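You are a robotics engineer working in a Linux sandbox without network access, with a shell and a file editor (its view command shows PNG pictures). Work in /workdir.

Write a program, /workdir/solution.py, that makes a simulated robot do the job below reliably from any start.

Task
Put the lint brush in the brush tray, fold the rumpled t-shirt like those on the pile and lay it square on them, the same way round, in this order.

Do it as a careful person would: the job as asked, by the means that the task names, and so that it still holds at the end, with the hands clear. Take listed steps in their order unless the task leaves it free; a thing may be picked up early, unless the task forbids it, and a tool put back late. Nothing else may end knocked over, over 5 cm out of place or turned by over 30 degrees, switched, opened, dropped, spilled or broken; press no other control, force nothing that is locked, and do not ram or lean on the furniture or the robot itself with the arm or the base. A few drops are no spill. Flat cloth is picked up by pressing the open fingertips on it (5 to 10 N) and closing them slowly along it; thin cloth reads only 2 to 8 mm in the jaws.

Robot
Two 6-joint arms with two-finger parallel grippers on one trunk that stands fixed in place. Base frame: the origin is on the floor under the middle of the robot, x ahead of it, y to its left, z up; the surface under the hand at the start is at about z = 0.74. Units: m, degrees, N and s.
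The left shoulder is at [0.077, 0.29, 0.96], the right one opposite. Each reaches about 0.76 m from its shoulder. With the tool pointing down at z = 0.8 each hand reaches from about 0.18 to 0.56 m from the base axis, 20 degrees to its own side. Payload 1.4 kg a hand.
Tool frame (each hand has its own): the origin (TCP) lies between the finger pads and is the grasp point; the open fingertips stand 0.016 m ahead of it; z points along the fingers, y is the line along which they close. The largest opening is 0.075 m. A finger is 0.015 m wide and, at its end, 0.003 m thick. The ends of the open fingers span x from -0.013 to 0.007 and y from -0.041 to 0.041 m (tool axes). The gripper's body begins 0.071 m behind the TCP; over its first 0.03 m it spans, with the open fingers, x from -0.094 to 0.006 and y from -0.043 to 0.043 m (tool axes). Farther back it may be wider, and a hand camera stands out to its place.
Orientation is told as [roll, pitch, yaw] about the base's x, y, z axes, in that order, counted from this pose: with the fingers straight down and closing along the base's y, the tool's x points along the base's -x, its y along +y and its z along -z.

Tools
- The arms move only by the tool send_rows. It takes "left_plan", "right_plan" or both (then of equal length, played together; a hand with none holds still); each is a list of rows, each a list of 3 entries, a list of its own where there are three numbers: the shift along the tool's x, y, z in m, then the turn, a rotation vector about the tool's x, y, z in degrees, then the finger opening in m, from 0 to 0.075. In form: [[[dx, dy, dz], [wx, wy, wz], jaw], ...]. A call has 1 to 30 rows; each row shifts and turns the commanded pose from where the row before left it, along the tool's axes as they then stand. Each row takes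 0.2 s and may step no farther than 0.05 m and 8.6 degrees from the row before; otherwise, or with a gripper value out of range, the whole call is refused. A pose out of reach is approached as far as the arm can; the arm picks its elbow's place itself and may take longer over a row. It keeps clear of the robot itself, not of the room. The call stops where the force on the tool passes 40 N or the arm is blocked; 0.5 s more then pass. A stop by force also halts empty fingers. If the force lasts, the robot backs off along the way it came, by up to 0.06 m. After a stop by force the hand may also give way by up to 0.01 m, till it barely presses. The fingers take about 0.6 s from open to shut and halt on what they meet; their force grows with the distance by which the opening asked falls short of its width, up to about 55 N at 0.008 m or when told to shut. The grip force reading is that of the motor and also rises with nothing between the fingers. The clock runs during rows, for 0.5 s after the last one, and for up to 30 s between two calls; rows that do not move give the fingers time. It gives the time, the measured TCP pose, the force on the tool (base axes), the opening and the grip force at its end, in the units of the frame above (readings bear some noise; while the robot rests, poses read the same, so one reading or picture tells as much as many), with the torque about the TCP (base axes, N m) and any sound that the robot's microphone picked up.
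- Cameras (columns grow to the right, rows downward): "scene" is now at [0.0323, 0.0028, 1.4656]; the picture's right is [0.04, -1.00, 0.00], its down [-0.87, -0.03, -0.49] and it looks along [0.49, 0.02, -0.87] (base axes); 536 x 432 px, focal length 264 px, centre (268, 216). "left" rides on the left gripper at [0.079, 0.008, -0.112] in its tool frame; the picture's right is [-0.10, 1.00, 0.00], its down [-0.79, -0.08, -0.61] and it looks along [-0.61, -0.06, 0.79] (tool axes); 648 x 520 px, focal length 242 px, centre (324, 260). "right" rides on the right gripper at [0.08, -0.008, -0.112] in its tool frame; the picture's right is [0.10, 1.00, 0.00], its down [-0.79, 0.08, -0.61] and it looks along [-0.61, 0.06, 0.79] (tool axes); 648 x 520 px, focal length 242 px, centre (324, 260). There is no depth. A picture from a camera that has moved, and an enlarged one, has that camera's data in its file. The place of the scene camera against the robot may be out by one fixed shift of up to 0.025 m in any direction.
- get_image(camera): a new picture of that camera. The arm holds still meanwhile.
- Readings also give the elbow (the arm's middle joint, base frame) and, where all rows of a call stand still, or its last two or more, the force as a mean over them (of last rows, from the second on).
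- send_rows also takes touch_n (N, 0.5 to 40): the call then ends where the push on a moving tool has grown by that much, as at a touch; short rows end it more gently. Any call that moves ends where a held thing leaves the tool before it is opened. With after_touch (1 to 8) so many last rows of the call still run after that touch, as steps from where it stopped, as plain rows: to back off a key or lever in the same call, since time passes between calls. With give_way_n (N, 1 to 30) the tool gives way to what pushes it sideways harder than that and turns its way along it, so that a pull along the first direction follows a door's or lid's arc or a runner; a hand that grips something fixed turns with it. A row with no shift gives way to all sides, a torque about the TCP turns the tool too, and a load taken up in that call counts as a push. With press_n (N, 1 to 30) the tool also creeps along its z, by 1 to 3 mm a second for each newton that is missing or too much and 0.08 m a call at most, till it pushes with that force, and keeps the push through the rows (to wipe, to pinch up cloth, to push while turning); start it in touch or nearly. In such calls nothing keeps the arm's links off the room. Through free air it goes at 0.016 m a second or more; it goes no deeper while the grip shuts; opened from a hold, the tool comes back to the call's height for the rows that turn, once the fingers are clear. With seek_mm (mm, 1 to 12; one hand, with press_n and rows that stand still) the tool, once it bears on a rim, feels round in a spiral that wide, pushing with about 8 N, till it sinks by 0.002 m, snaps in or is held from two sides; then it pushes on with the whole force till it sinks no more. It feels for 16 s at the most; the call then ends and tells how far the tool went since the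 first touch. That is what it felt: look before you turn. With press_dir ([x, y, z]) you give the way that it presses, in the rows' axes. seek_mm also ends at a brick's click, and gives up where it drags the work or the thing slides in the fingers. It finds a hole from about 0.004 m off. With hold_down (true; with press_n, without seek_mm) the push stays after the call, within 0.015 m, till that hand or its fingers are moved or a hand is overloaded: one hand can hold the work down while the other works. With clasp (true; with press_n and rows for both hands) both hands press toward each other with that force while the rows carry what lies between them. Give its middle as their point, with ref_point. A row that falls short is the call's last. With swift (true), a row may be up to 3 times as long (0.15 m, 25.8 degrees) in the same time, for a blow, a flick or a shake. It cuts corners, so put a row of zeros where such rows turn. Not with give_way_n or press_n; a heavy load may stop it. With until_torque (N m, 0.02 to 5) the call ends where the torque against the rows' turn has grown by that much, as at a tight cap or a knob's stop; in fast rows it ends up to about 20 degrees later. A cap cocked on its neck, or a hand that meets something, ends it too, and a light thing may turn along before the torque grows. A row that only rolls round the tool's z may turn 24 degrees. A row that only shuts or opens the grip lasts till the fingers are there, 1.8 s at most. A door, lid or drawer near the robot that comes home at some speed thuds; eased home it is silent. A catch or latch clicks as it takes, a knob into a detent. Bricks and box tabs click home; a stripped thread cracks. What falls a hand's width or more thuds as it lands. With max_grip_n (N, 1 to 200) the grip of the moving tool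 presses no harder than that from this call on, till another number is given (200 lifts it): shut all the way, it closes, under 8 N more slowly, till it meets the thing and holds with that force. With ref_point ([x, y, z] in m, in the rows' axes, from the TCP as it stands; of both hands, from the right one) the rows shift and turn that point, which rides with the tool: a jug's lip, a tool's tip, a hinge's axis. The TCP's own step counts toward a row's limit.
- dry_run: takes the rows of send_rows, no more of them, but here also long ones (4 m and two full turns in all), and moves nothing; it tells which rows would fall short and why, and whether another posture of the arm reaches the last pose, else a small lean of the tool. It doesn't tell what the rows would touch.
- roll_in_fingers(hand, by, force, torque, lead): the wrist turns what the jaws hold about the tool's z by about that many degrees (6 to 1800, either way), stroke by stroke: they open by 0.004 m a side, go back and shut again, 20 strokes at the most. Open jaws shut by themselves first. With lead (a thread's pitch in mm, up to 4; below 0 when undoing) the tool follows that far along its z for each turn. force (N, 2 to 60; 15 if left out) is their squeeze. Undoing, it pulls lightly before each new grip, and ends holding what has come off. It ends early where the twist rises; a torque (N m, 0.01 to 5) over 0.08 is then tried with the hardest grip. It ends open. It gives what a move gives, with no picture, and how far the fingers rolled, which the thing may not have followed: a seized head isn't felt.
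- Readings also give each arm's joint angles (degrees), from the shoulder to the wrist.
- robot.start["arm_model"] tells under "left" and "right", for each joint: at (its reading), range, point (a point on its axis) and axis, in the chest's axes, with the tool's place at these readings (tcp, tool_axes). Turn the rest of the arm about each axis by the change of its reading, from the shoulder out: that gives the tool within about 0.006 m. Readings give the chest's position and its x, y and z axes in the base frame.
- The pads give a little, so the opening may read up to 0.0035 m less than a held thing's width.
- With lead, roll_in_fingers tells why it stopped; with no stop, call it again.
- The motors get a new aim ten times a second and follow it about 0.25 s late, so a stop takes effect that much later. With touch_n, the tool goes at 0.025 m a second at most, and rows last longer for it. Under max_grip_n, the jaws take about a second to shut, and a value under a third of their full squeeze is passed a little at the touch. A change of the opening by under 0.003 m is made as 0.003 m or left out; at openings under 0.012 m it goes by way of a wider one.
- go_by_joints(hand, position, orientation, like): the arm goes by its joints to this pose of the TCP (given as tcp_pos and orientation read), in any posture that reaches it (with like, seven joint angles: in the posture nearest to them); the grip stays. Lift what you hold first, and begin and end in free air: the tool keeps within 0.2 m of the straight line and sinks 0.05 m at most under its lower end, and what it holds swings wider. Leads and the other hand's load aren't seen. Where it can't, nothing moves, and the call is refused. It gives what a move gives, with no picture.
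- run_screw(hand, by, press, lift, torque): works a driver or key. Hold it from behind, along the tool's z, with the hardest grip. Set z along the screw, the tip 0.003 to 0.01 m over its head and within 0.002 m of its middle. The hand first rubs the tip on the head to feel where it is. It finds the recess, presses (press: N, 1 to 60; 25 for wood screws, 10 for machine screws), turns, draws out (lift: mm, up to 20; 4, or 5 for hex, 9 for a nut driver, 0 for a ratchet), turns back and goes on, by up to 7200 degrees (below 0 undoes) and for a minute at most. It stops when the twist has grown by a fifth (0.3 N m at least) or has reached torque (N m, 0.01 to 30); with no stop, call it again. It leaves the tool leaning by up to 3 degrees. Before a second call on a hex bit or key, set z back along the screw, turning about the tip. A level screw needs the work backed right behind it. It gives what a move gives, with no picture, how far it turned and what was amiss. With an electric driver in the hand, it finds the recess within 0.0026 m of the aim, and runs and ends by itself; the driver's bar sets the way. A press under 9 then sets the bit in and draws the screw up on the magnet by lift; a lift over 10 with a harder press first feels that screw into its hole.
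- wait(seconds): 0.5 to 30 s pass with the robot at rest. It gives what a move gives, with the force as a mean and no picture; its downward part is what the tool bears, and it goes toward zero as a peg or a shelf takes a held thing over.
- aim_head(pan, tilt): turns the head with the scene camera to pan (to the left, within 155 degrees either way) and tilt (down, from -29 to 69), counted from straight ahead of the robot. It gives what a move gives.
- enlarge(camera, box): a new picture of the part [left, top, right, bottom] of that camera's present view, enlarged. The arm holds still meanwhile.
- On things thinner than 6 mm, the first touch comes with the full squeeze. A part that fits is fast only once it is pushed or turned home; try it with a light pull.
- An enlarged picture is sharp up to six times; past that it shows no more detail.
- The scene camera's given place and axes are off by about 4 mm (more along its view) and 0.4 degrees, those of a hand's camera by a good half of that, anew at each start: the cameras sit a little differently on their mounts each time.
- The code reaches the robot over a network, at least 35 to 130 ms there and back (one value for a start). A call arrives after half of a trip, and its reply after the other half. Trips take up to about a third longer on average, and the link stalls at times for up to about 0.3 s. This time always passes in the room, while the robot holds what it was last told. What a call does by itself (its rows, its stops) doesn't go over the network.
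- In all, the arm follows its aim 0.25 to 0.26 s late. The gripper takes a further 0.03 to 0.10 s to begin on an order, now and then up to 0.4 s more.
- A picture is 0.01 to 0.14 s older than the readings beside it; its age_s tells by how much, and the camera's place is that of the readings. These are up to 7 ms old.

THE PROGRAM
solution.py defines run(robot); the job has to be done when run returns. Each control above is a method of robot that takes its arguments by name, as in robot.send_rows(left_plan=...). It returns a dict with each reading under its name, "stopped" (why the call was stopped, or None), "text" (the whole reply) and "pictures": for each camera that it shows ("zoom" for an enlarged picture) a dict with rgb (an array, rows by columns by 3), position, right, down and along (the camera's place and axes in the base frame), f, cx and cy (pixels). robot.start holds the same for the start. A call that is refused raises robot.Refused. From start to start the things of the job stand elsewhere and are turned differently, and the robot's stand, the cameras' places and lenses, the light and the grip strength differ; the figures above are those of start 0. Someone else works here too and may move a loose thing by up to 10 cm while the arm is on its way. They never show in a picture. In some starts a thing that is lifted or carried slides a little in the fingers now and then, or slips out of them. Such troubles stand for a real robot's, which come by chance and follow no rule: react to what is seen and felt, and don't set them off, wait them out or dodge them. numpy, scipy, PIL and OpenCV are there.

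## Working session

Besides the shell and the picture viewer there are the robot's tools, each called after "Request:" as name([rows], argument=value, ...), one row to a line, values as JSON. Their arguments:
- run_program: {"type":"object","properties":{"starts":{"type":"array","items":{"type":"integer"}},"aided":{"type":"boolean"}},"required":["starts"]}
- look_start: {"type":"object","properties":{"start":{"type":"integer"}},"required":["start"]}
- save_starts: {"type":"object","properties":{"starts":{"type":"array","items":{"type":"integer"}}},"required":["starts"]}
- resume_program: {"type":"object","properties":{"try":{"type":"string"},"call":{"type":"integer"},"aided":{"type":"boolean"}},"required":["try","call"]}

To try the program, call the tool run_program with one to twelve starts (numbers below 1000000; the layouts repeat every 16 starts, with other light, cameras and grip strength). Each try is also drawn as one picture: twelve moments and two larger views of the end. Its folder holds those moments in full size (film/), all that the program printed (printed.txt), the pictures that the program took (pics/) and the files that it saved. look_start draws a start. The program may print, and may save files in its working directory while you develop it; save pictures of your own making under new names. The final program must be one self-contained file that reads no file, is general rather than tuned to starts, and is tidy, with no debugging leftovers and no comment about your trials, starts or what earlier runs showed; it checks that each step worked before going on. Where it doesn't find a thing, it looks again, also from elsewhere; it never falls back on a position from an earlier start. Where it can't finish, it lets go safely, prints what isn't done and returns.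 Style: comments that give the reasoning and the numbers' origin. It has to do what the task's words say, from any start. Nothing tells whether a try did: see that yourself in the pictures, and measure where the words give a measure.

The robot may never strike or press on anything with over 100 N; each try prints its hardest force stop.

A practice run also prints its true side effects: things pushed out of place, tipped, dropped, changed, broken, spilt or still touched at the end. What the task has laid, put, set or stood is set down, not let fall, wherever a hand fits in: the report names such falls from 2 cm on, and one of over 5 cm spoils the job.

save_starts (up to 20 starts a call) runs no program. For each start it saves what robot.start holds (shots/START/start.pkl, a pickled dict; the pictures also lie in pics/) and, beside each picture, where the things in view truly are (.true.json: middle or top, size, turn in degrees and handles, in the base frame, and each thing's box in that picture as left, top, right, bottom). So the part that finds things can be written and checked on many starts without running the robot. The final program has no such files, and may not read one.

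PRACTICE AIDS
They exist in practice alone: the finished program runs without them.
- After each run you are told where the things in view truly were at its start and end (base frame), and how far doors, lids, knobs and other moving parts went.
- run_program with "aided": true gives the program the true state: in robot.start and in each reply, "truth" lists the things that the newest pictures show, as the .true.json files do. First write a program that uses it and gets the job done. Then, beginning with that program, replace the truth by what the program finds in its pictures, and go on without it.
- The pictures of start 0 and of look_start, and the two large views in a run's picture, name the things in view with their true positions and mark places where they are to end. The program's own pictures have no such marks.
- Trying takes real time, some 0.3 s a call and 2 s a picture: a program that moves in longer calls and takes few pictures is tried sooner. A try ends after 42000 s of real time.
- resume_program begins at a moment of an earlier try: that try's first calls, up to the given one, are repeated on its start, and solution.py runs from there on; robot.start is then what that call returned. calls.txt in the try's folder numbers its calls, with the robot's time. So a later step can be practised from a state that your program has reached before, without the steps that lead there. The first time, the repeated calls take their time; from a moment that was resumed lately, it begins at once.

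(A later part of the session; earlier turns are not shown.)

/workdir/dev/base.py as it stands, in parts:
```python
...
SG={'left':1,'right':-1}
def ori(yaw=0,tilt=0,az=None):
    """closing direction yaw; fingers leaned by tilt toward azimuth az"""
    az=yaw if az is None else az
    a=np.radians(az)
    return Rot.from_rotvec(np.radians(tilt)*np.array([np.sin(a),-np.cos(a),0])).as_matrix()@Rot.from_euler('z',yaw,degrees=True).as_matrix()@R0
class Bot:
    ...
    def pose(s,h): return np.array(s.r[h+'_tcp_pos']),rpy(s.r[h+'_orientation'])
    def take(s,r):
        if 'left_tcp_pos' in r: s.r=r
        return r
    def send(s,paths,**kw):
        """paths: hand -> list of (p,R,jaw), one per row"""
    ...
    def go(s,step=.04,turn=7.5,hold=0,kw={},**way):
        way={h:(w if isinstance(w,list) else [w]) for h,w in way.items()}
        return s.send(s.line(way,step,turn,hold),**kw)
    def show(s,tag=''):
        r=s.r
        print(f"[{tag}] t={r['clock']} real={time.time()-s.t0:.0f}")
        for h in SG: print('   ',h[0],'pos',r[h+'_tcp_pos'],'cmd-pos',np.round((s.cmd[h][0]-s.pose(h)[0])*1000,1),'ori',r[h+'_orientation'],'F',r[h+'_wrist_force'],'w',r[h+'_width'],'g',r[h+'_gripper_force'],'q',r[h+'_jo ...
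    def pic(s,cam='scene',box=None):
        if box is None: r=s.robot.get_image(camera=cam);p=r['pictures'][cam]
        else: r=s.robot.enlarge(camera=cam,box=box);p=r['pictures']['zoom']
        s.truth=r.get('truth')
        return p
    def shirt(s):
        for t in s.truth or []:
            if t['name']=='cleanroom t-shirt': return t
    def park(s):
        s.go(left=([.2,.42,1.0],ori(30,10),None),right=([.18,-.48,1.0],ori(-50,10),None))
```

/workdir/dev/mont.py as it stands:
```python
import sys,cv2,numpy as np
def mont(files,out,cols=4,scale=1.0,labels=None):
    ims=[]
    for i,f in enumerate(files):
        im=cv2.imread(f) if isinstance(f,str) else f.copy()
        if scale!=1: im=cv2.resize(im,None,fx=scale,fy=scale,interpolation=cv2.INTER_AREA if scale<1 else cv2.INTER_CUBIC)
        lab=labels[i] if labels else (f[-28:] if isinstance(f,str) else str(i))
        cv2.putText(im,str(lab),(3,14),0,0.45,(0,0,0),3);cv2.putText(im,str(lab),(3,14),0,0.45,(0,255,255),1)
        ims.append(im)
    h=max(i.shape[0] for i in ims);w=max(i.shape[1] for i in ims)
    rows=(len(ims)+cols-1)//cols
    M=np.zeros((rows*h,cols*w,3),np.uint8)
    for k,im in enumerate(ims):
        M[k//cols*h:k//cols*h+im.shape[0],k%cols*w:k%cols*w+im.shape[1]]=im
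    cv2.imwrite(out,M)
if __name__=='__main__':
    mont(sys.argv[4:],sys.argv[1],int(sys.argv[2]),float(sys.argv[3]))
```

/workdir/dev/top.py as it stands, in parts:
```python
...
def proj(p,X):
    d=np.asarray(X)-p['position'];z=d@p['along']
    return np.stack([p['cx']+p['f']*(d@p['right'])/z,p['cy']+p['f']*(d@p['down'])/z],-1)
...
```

View /workdir/view/a.png

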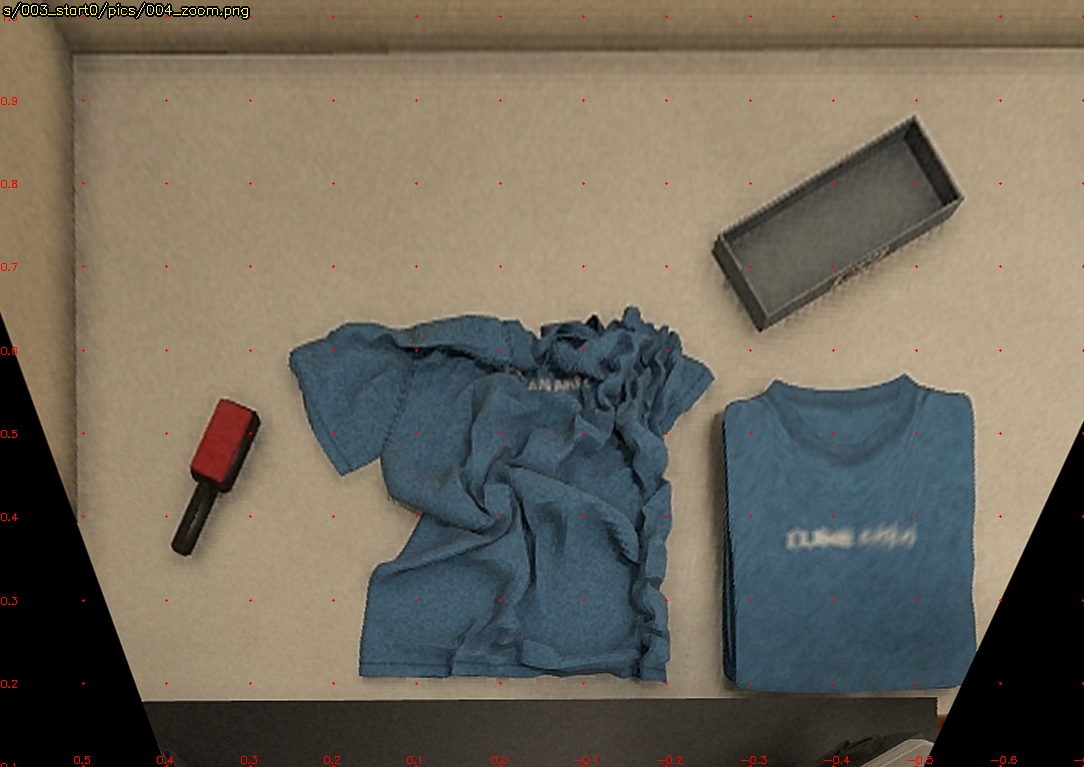

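```bash
cd /workdir; python3 - <<'E'
s=open('dev/base.py').read()
s=s[:s.index('    def park(s):')]+'''    def park(s):
        s.go(left=([.2,.33,1.02],ori(0,15),None),right=([.18,-.48,1.0],ori(-50,10),None))
    def still(s,hands,n,jaw=None,**kw):
        P={}
        for h in hands:
            j0=s.jaw[h];j1=j0 if jaw is None else jaw
            P[h]=[(*s.cmd[h],j0+(j1-j0)*(i+1)/n) for i in range(n)]
        return s.send(P,**kw)
    def sync(s,hands):
        for h in hands:s.cmd[h]=s.pose(h)
    def look(s,tag=''):
        p=s.pic(box=[100,110,480,330]);print('   truth',tag,s.shirt());return p
'''
open('dev/base.py','w').write(s)
E
cat > solution.py <<'E'
import sys;sys.path.insert(0,'/workdir/dev')
from base import *
def run(robot):
    b=Bot(robot)
    b.take(robot.aim_head(pan=0,tilt=55))
    b.go(left=([.26,.15,.9],ori(-90),.045),right=([.26,-.175,.9],ori(90),.045));b.show()
    b.go(left=([.222,.145,.80],ori(-90),.045),right=([.215,-.175,.80],ori(90),.045),hold=1);b.show()
    b.pic('left');b.pic('right')
    b.go(left=([.222,.145,.765],ori(-90),.045),right=([.215,-.175,.765],ori(90),.045),step=.01);b.show()
    r=b.still(SG,6,press_n=6);b.show('pressed');print(r['text'])
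    r=b.still(SG,10,jaw=0,press_n=6);b.show('closed')
    b.still(SG,2);b.show()
    b.pic('left');b.pic('right')
    b.go(left=([.25,.145,.85],None,None),right=([.25,-.175,.85],None,None),step=.02);b.show()
    b.pic('left');b.pic('right');b.look()
    b.go(left=([.35,.26,.95],None,None),right=([.35,-.16,.95],None,None),step=.02);b.show();b.look()
    b.go(left=([.42,.29,1.15],ori(-90,60,0),None),right=([.42,-.15,1.15],ori(90,60,0),None),step=.02);b.show();b.pic();print(b.shirt())
    b.go(left=([.45,.29,1.4],ori(-90,90,0),None),right=([.45,-.15,1.4],ori(90,90,0),None),step=.02);b.show();b.pic();print(b.shirt())
    b.take(robot.aim_head(pan=0,tilt=40));b.pic();print(b.shirt())
E
```

```text
(no output)
```

Request:
run_program(starts=[0], aided=true)

```text
start 0: the program ran to its end; ended at 31 s after 23 calls; force stops 0; side effects: clean tee is still touched; picture: runs/004_start0/film.png
truly, at the start (base frame, m): lint brush middle [0.439, 0.333, 0.752], turned -24.0 degrees; brush tray top [0.726, -0.392, 0.744], turned -59.0 degrees; cleanroom t-shirt middle [0.451, -0.041, 0.754], its own corners (two of the hem, then the upper outer ends) [[0.212, 0.164, 0.742], [0.201, -0.19, 0.764], [0.577, -0.237, 0.743], [0.594, 0.231, 0.747]], the middle of its top edge [0.597, -0.049, 0.77], 44% lying open; folded cleanroom t-shirt middle [0.367, -0.396, 0.769], turned -89.0 degrees; folded cleanroom t-shirt middle [0.385, -0.403, 0.749], turned -91.0 degrees
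truly, at the end (base frame, m): lint brush middle [0.439, 0.333, 0.752], turned -24.0 degrees; brush tray top [0.726, -0.392, 0.744], turned -59.0 degrees; cleanroom t-shirt middle [0.478, 0.038, 1.047], its own corners (two of the hem, then the upper outer ends) [[0.47, 0.291, 1.361], [0.435, -0.144, 1.375], [0.45, -0.142, 0.856], [0.464, 0.286, 0.831]], the middle of its top edge [0.499, 0.023, 0.742], 10% lying open
]], 'lies_open': 0.44, 'neck': [0.597, -0.049, 0.77]}
[] t=23.5 real=193
    l pos [0.3516, 0.2525, 0.9297] cmd-pos [-1.6  7.5 20.3] ori [1.2, -1.4, -90.5] F [-4.9, -2.0, -1.5] w 0.0042 g 12.7 q [16.9, 6.9, 0.0, 108.5, 63.1, 88.9, -73.6]
    r pos [0.3517, -0.1522, 0.9372] cmd-pos [-1.7 -7.8 12.8] ori [-1.5, -1.6, 90.2] F [-4.5, -1.2, -1.7] w 0.0062 g 14.1 q [33.1, 15.4, 0.0, 96.4, 66.0, 89.5, -57.1]
   truth  {'name': 'cleanroom t-shirt', 'centre': [0.466, -0.018, 0.78], 'corners': [[0.353, 0.271, 0.926], [0.313, -0.175, 0.781], [0.568, -0.246, 0.744], [0.594, 0.231, 0.747]], 'top_z': 0.959, 'own_corners': [[0.352, 0.27, 0.915], [0.346, -0.163, 0.948], [0.577, -0.238, 0.743], [0.594, 0.231, 0.747]], 'lies_open': 0.36, 'neck': [0.597, -0.049, 0.77]}
[] t=26.3 real=219
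    l pos [0.4224, 0.2751, 1.126] cmd-pos [-2.4 14.9 24. ] ori [58.6, -1.7, -93.2] F [0.6, -2.6, -1.2] w 0.0042 g 12.2 q [14.9, -23.2, 0.0, 115.4, 29.7, 99.1, -82.4]
    r pos [0.4203, -0.1375, 1.1292] cmd-pos [ -0.3 -12.5  20.8] ori [-58.1, -1.9, 92.4] F [5.2, 6.5, 4.2] w 0.0044 g 55.1 q [42.3, -7.0, 0.0, 101.0, 34.6, 122.1, -64.8]
{'name': 'cleanroom t-shirt', 'centre': [0.5, 0.001, 0.854], 'corners': [[0.427, 0.292, 1.118], [0.399, -0.148, 1.145], [0.569, -0.246, 0.743], [0.596, 0.237, 0.746]], 'top_z': 1.145, 'own_corners': [[0.435, 0.29, 1.111], [0.406, -0.146, 1.133], [0.577, -0.237, 0.743], [0.596, 0.237, 0.746]], 'lies_open': 0.27, 'neck': [0.601, -0.047, 0.765]}
[] t=29.5 real=247
    l pos [0.453, 0.2771, 1.3707] cmd-pos [-3.  12.9 29.3] ori [88.2, -0.1, -93.2] F [-3.7, -2.3, -8.6] w 0.0042 g 12.4 q [14.4, -12.4, 0.0, 76.6, 27.6, 101.2, -89.5]
    r pos [0.4516, -0.1354, 1.3736] cmd-pos [ -1.6 -14.6  26.4] ori [-87.6, 1.1, 93.4] F [-4.6, -2.5, -10.7] w 0.0044 g 55.0 q [41.7, 2.2, 0.0, 62.2, 28.7, 128.3, -89.2]
{'name': 'cleanroom t-shirt', 'centre': [0.48, 0.038, 1.047], 'corners': [[0.459, 0.293, 1.363], [0.451, -0.2, 0.861], [0.481, -0.203, 0.83], [0.524, 0.295, 0.837]], 'top_z': 1.387, 'own_corners': [[0.47, 0.291, 1.361], [0.435, -0.144, 1.375], [0.449, -0.145, 0.856], [0.472, 0.292, 0.832]], 'lies_open': 0.1, 'neck': [0.499, 0.024, 0.742]}
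{'name': 'cleanroom t-shirt', 'centre': [0.478, 0.038, 1.047], 'corners': [[0.517, 0.294, 0.836], [0.459, 0.293, 1.363], [0.454, -0.211, 0.845], [0.471, -0.202, 0.83]], 'top_z': 1.388, 'own_corners': [[0.47, 0.291, 1.361], [0.435, -0.144, 1.375], [0.451, -0.142, 0.856], [0.463, 0.286, 0.831]], 'lies_open': 0.1, 'neck': [0.499, 0.023, 0.742]}
```

```bash
cd /workdir; cut -c1-220 runs/004_start0/printed.txt | head -70; ls runs/004_start0/pics/*.png;  python3 dev/mont.py view/a.png 4 .7 $(ls runs/004_start0/pics/*.png | tail -n +4)
```

```text
[] t=4.8 real=3
    l pos [0.26, 0.1506, 0.8989] cmd-pos [ 0.  -0.6  1.1] ori [-0.6, 0.2, -89.6] F [3.2, -2.6, 0.8] w 0.044 g 0.0 q [43.8, 5.0, 0.0, 118.2, 57.4, 89.7, -45.8]
    r pos [0.2606, -0.1749, 0.9001] cmd-pos [-0.6 -0.1 -0.1] ori [0.5, 0.2, 89.2] F [3.2, 1.6, 1.4] w 0.044 g 0.1 q [39.9, 1.6, 0.0, 121.5, 57.5, 89.8, -49.3]
[] t=6.2 real=5
    l pos [0.2257, 0.1419, 0.8041] cmd-pos [-3.7  3.1 -4.1] ori [0.2, -0.8, -90.1] F [1.2, 0.7, 2.1] w 0.044 g 0.0 q [50.5, 12.0, 0.0, 135.1, 32.1, 89.7, -39.7]
    r pos [0.218, -0.1732, 0.8039] cmd-pos [-3.  -1.8 -3.9] ori [-0.1, -0.5, 90.0] F [1.3, -1.9, 2.7] w 0.044 g 0.1 q [47.0, 6.9, 0.0, 141.7, 31.0, 89.8, -43.0]
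[] t=7.6 real=15
    l pos [0.2239, 0.1432, 0.7674] cmd-pos [-1.9  1.8 -2.4] ori [0.0, -0.6, -90.2] F [0.4, 0.7, 3.5] w 0.044 g 0.1 q [50.6, 18.9, 0.0, 137.9, 22.7, 89.7, -39.6]
    r pos [0.2165, -0.1728, 0.7671] cmd-pos [-1.5 -2.2 -2.1] ori [0.0, -0.4, 90.0] F [0.6, 0.4, 2.9] w 0.044 g 0.1 q [47.3, 14.7, 0.0, 144.4, 20.6, 89.8, -42.7]
[pressed] t=9.4 real=32
    l pos [0.2242, 0.1428, 0.7555] cmd-pos [-2.2  2.2  9.5] ori [0.2, -0.4, -90.2] F [-1.1, 1.6, 9.9] w 0.044 g 0.2 q [50.7, 21.6, 0.0, 138.3, 19.6, 89.9, -39.4]
    r pos [0.2168, -0.1733, 0.761] cmd-pos [-1.8 -1.7  4. ] ori [-0.1, -0.2, 89.9] F [-1.2, -0.8, 10.7] w 0.044 g 0.1 q [47.3, 16.3, 0.0, 144.6, 18.9, 89.9, -42.6]
clock: 9.4
left_tcp_pos: [0.2242, 0.1428, 0.7555]
left_orientation: [0.2, -0.4, -90.2]
left_wrist_force: [-1.1, 1.6, 9.9]
left_mean force: [0.25, 0.53, 5.79]
left_moment: [-0.02, -0.04, -0.04]
left_width: 0.044
left_gripper_force: 0.2
left_joint angles: [50.7, 21.6, 0.0, 138.3, 19.6, 89.9, -39.4]
left_elbow: [0.1339, 0.2089, 1.205]
right_tcp_pos: [0.2168, -0.1733, 0.761]
right_orientation: [-0.1, -0.2, 89.9]
right_wrist_force: [-1.2, -0.8, 10.7]
right_mean force: [-0.26, -0.32, 7.65]
right_moment: [0.02, -0.13, 0.05]
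right_width: 0.044
right_gripper_force: 0.1
right_joint angles: [47.3, 16.3, 0.0, 144.6, 18.9, 89.9, -42.6]
right_elbow: [0.1239, -0.2312, 1.213]
left joints allow a turn about the tool's z of: [0.0, -30.0]
right joints allow a turn about the tool's z of: [180.0, 0.0]
chest position: [-0.0002, -0.0, 0.9599]
chest axes: [[1.0, 0.0, 0.0002], [0.0, 1.0, 0.0], [-0.0002, 0.0, 1.0]]
head pan, tilt: [0.0, 55.0]
[closed] t=18.1 real=140
    l pos [0.2336, 0.1433, 0.7551] cmd-pos [-11.6   1.7   9.9] ori [3.0, 0.3, -90.1] F [-0.5, 0.3, 11.1] w 0.0042 g 12.9 q [50.7, 21.9, 0.0, 138.2, 18.2, 92.5, -39.4]
    r pos [0.225, -0.1736, 0.7605] cmd-pos [-10.   -1.4   4.5] ori [-2.3, 0.6, 90.0] F [-0.4, -0.6, 10.1] w 0.0066 g 16.3 q [47.4, 16.8, 0.0, 144.3, 17.7, 92.1, -42.6]
[] t=19.1 real=152
    l pos [0.2336, 0.1433, 0.7551] cmd-pos [-11.6   1.7   9.9] ori [3.0, 0.3, -90.1] F [-0.2, 0.8, 10.8] w 0.0042 g 12.7 q [50.7, 21.9, 0.0, 138.2, 18.2, 92.5, -39.4]
    r pos [0.225, -0.1736, 0.7605] cmd-pos [-10.   -1.4   4.5] ori [-2.3, 0.6, 90.0] F [0.2, 0.7, 8.9] w 0.0066 g 15.8 q [47.4, 16.8, 0.0, 144.3, 17.7, 92.1, -42.6]
[] t=20.8 real=170
    l pos [0.2494, 0.1466, 0.8253] cmd-pos [ 0.6 -1.6 24.7] ori [0.2, 0.7, -90.0] F [-1.0, -0.7, -3.8] w 0.0042 g 12.4 q [46.6, 11.9, 0.0, 129.2, 39.3, 90.6, -43.5]
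    r pos [0.2486, -0.1772, 0.8322] cmd-pos [ 1.4  2.2 17.8] ori [-0.2, 0.9, 89.9] F [-0.9, 1.4, -2.5] w 0.0062 g 13.9 q [42.0, 6.8, 0.0, 133.6, 40.1, 90.8, -47.9]
   truth  {'name': 'cleanroom t-shirt', 'centre': [0.451, -0.04, 0.758], 'corners': [[0.594, 0.231, 0.747], [0.254, 0.167, 0.811], [0.239, -0.199, 0.822], [0.568, -0.246, 0.744]], 'top_z': 0.854, 'own_corners': [[0.254, 
[] t=23.5 real=193
    l pos [0.3516, 0.2525, 0.9297] cmd-pos [-1.6  7.5 20.3] ori [1.2, -1.4, -90.5] F [-4.9, -2.0, -1.5] w 0.0042 g 12.7 q [16.9, 6.9, 0.0, 108.5, 63.1, 88.9, -73.6]
    r pos [0.3517, -0.1522, 0.9372] cmd-pos [-1.7 -7.8 12.8] ori [-1.5, -1.6, 90.2] F [-4.5, -1.2, -1.7] w 0.0062 g 14.1 q [33.1, 15.4, 0.0, 96.4, 66.0, 89.5, -57.1]
   truth  {'name': 'cleanroom t-shirt', 'centre': [0.466, -0.018, 0.78], 'corners': [[0.353, 0.271, 0.926], [0.313, -0.175, 0.781], [0.568, -0.246, 0.744], [0.594, 0.231, 0.747]], 'top_z': 0.959, 'own_corners': [[0.352, 
[] t=26.3 real=219
    l pos [0.4224, 0.2751, 1.126] cmd-pos [-2.4 14.9 24. ] ori [58.6, -1.7, -93.2] F [0.6, -2.6, -1.2] w 0.0042 g 12.2 q [14.9, -23.2, 0.0, 115.4, 29.7, 99.1, -82.4]
    r pos [0.4203, -0.1375, 1.1292] cmd-pos [ -0.3 -12.5  20.8] ori [-58.1, -1.9, 92.4] F [5.2, 6.5, 4.2] w 0.0044 g 55.1 q [42.3, -7.0, 0.0, 101.0, 34.6, 122.1, -64.8]
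{'name': 'cleanroom t-shirt', 'centre': [0.5, 0.001, 0.854], 'corners': [[0.427, 0.292, 1.118], [0.399, -0.148, 1.145], [0.569, -0.246, 0.743], [0.596, 0.237, 0.746]], 'top_z': 1.145, 'own_corners': [[0.435, 0.29, 1.111]
[] t=29.5 real=247
    l pos [0.453, 0.2771, 1.3707] cmd-pos [-3.  12.9 29.3] ori [88.2, -0.1, -93.2] F [-3.7, -2.3, -8.6] w 0.0042 g 12.4 q [14.4, -12.4, 0.0, 76.6, 27.6, 101.2, -89.5]
    r pos [0.4516, -0.1354, 1.3736] cmd-pos [ -1.6 -14.6  26.4] ori [-87.6, 1.1, 93.4] F [-4.6, -2.5, -10.7] w 0.0044 g 55.0 q [41.7, 2.2, 0.0, 62.2, 28.7, 128.3, -89.2]
{'name': 'cleanroom t-shirt', 'centre': [0.48, 0.038, 1.047], 'corners': [[0.459, 0.293, 1.363], [0.451, -0.2, 0.861], [0.481, -0.203, 0.83], [0.524, 0.295, 0.837]], 'top_z': 1.387, 'own_corners': [[0.47, 0.291, 1.361], 
{'name': 'cleanroom t-shirt', 'centre': [0.478, 0.038, 1.047], 'corners': [[0.517, 0.294, 0.836], [0.459, 0.293, 1.363], [0.454, -0.211, 0.845], [0.471, -0.202, 0.83]], 'top_z': 1.388, 'own_corners': [[0.47, 0.291, 1.361
runs/004_start0/pics/000_left.png
runs/004_start0/pics/000_right.png
runs/004_start0/pics/000_scene.png
runs/004_start0/pics/005_left.png
runs/004_start0/pics/006_right.png
runs/004_start0/pics/012_left.png
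runs/004_start0/pics/013_right.png
runs/004_start0/pics/015_left.png
runs/004_start0/pics/016_right.png
runs/004_start0/pics/017_zoom.png
runs/004_start0/pics/020_zoom.png
runs/004_start0/pics/022_scene.png
runs/004_start0/pics/024_scene.png
runs/004_start0/pics/026_scene.png
```

View /workdir/view/a.png

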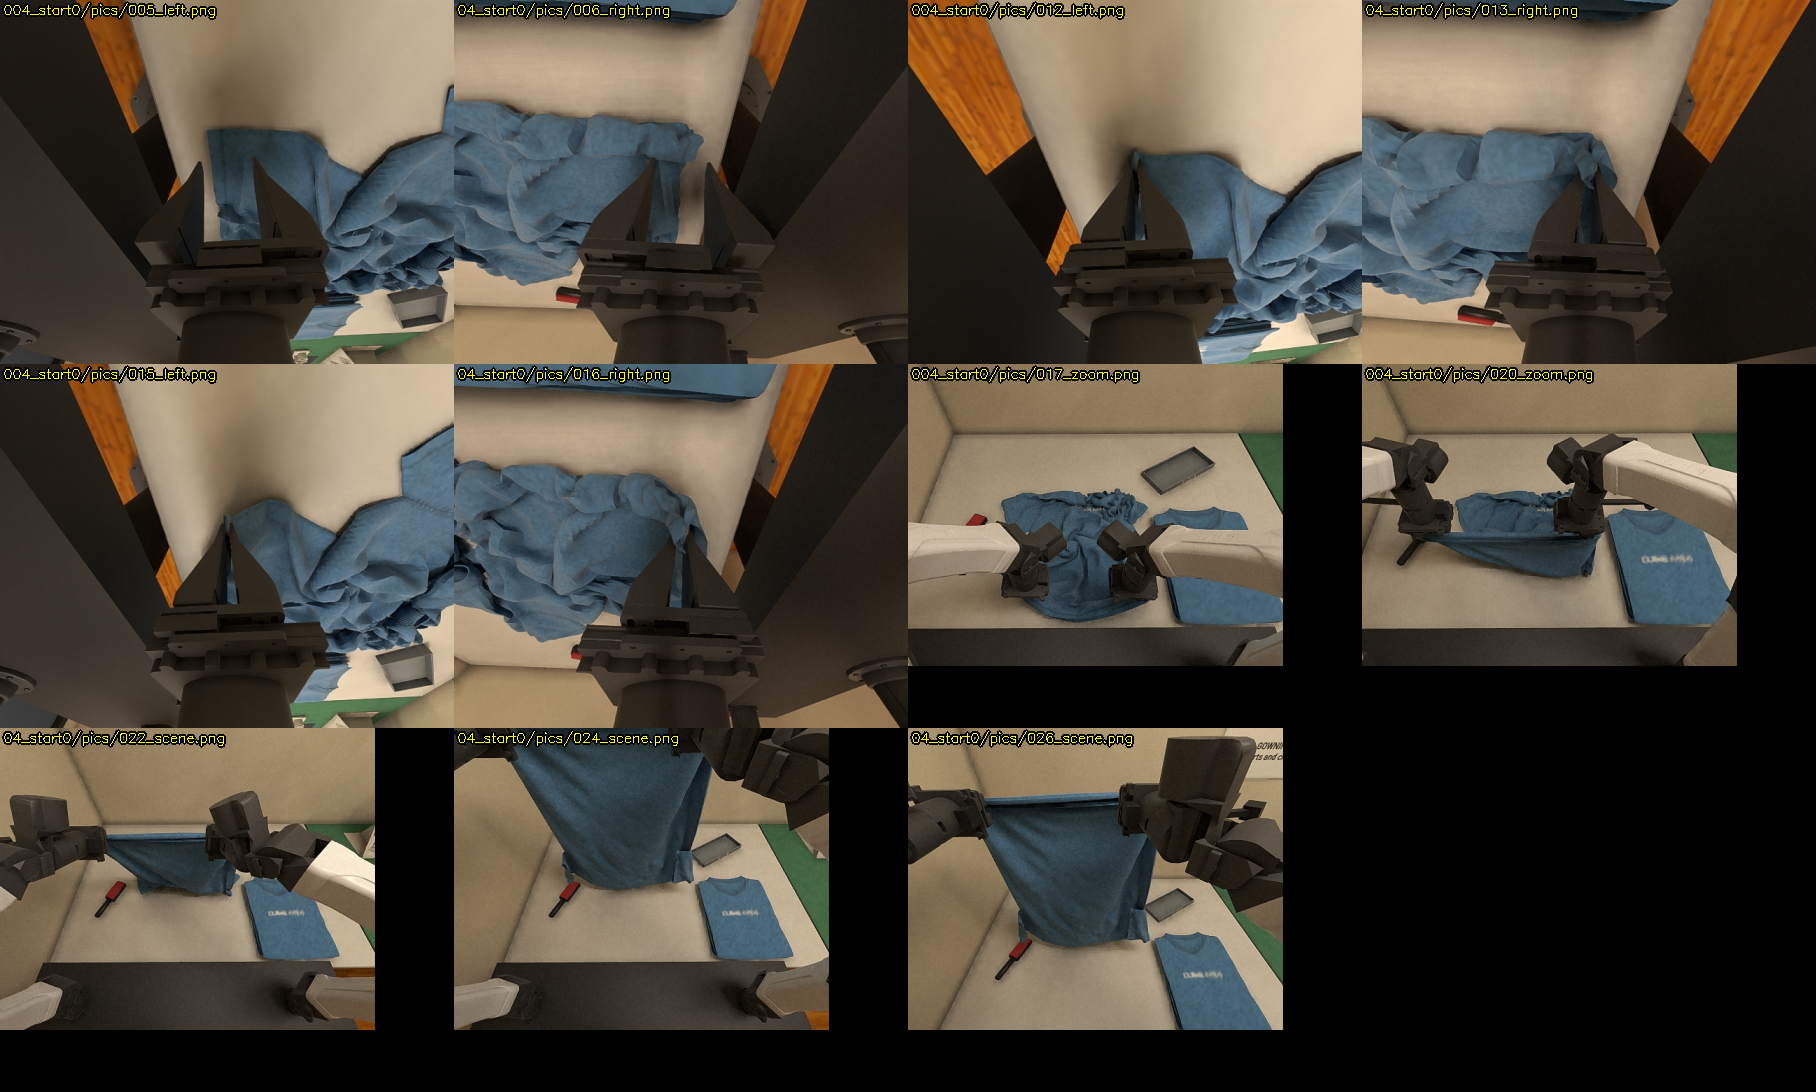

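```bash
cd /workdir; cat > solution.py <<'E'
import sys;sys.path.insert(0,'/workdir/dev')
from base import *
from top import proj
def run(robot):
    print('wall',time.time())
    b=Bot(robot);b.park();b.show()
    b.take(robot.aim_head(pan=0,tilt=55))
    p=b.pic();T={t['name']:t for t in b.truth}
    b.pic(box=[100,110,480,330])
    for X in (T['lint brush']['centre'],T['brush tray'].get('top',T['brush tray'].get('centre'))):
        u,v=proj(p,X);b.pic(box=[int(u-50),int(v-40),int(u+50),int(v+40)])
    c=np.array(T['lint brush']['centre'])
    b.go(left=(c+[-.03,0,.10],ori(T['lint brush']['yaw']),None),right=([.6,-.3,.95],ori(90,60,0),None));b.show()
    b.pic('left');b.pic('right')
    u,v=proj(p,[.52,-.3,.98]);b.pic(box=[int(u-60),int(v-50),int(u+60),int(v+50)])
    b.go(right=([.6,-.2,.95],ori(0,60,0),0));b.show()
    u,v=proj(p,[.52,-.2,.98]);b.pic(box=[int(u-60),int(v-50),int(u+60),int(v+50)])
    print('wall',time.time())
E
```

```text
(no output)
```

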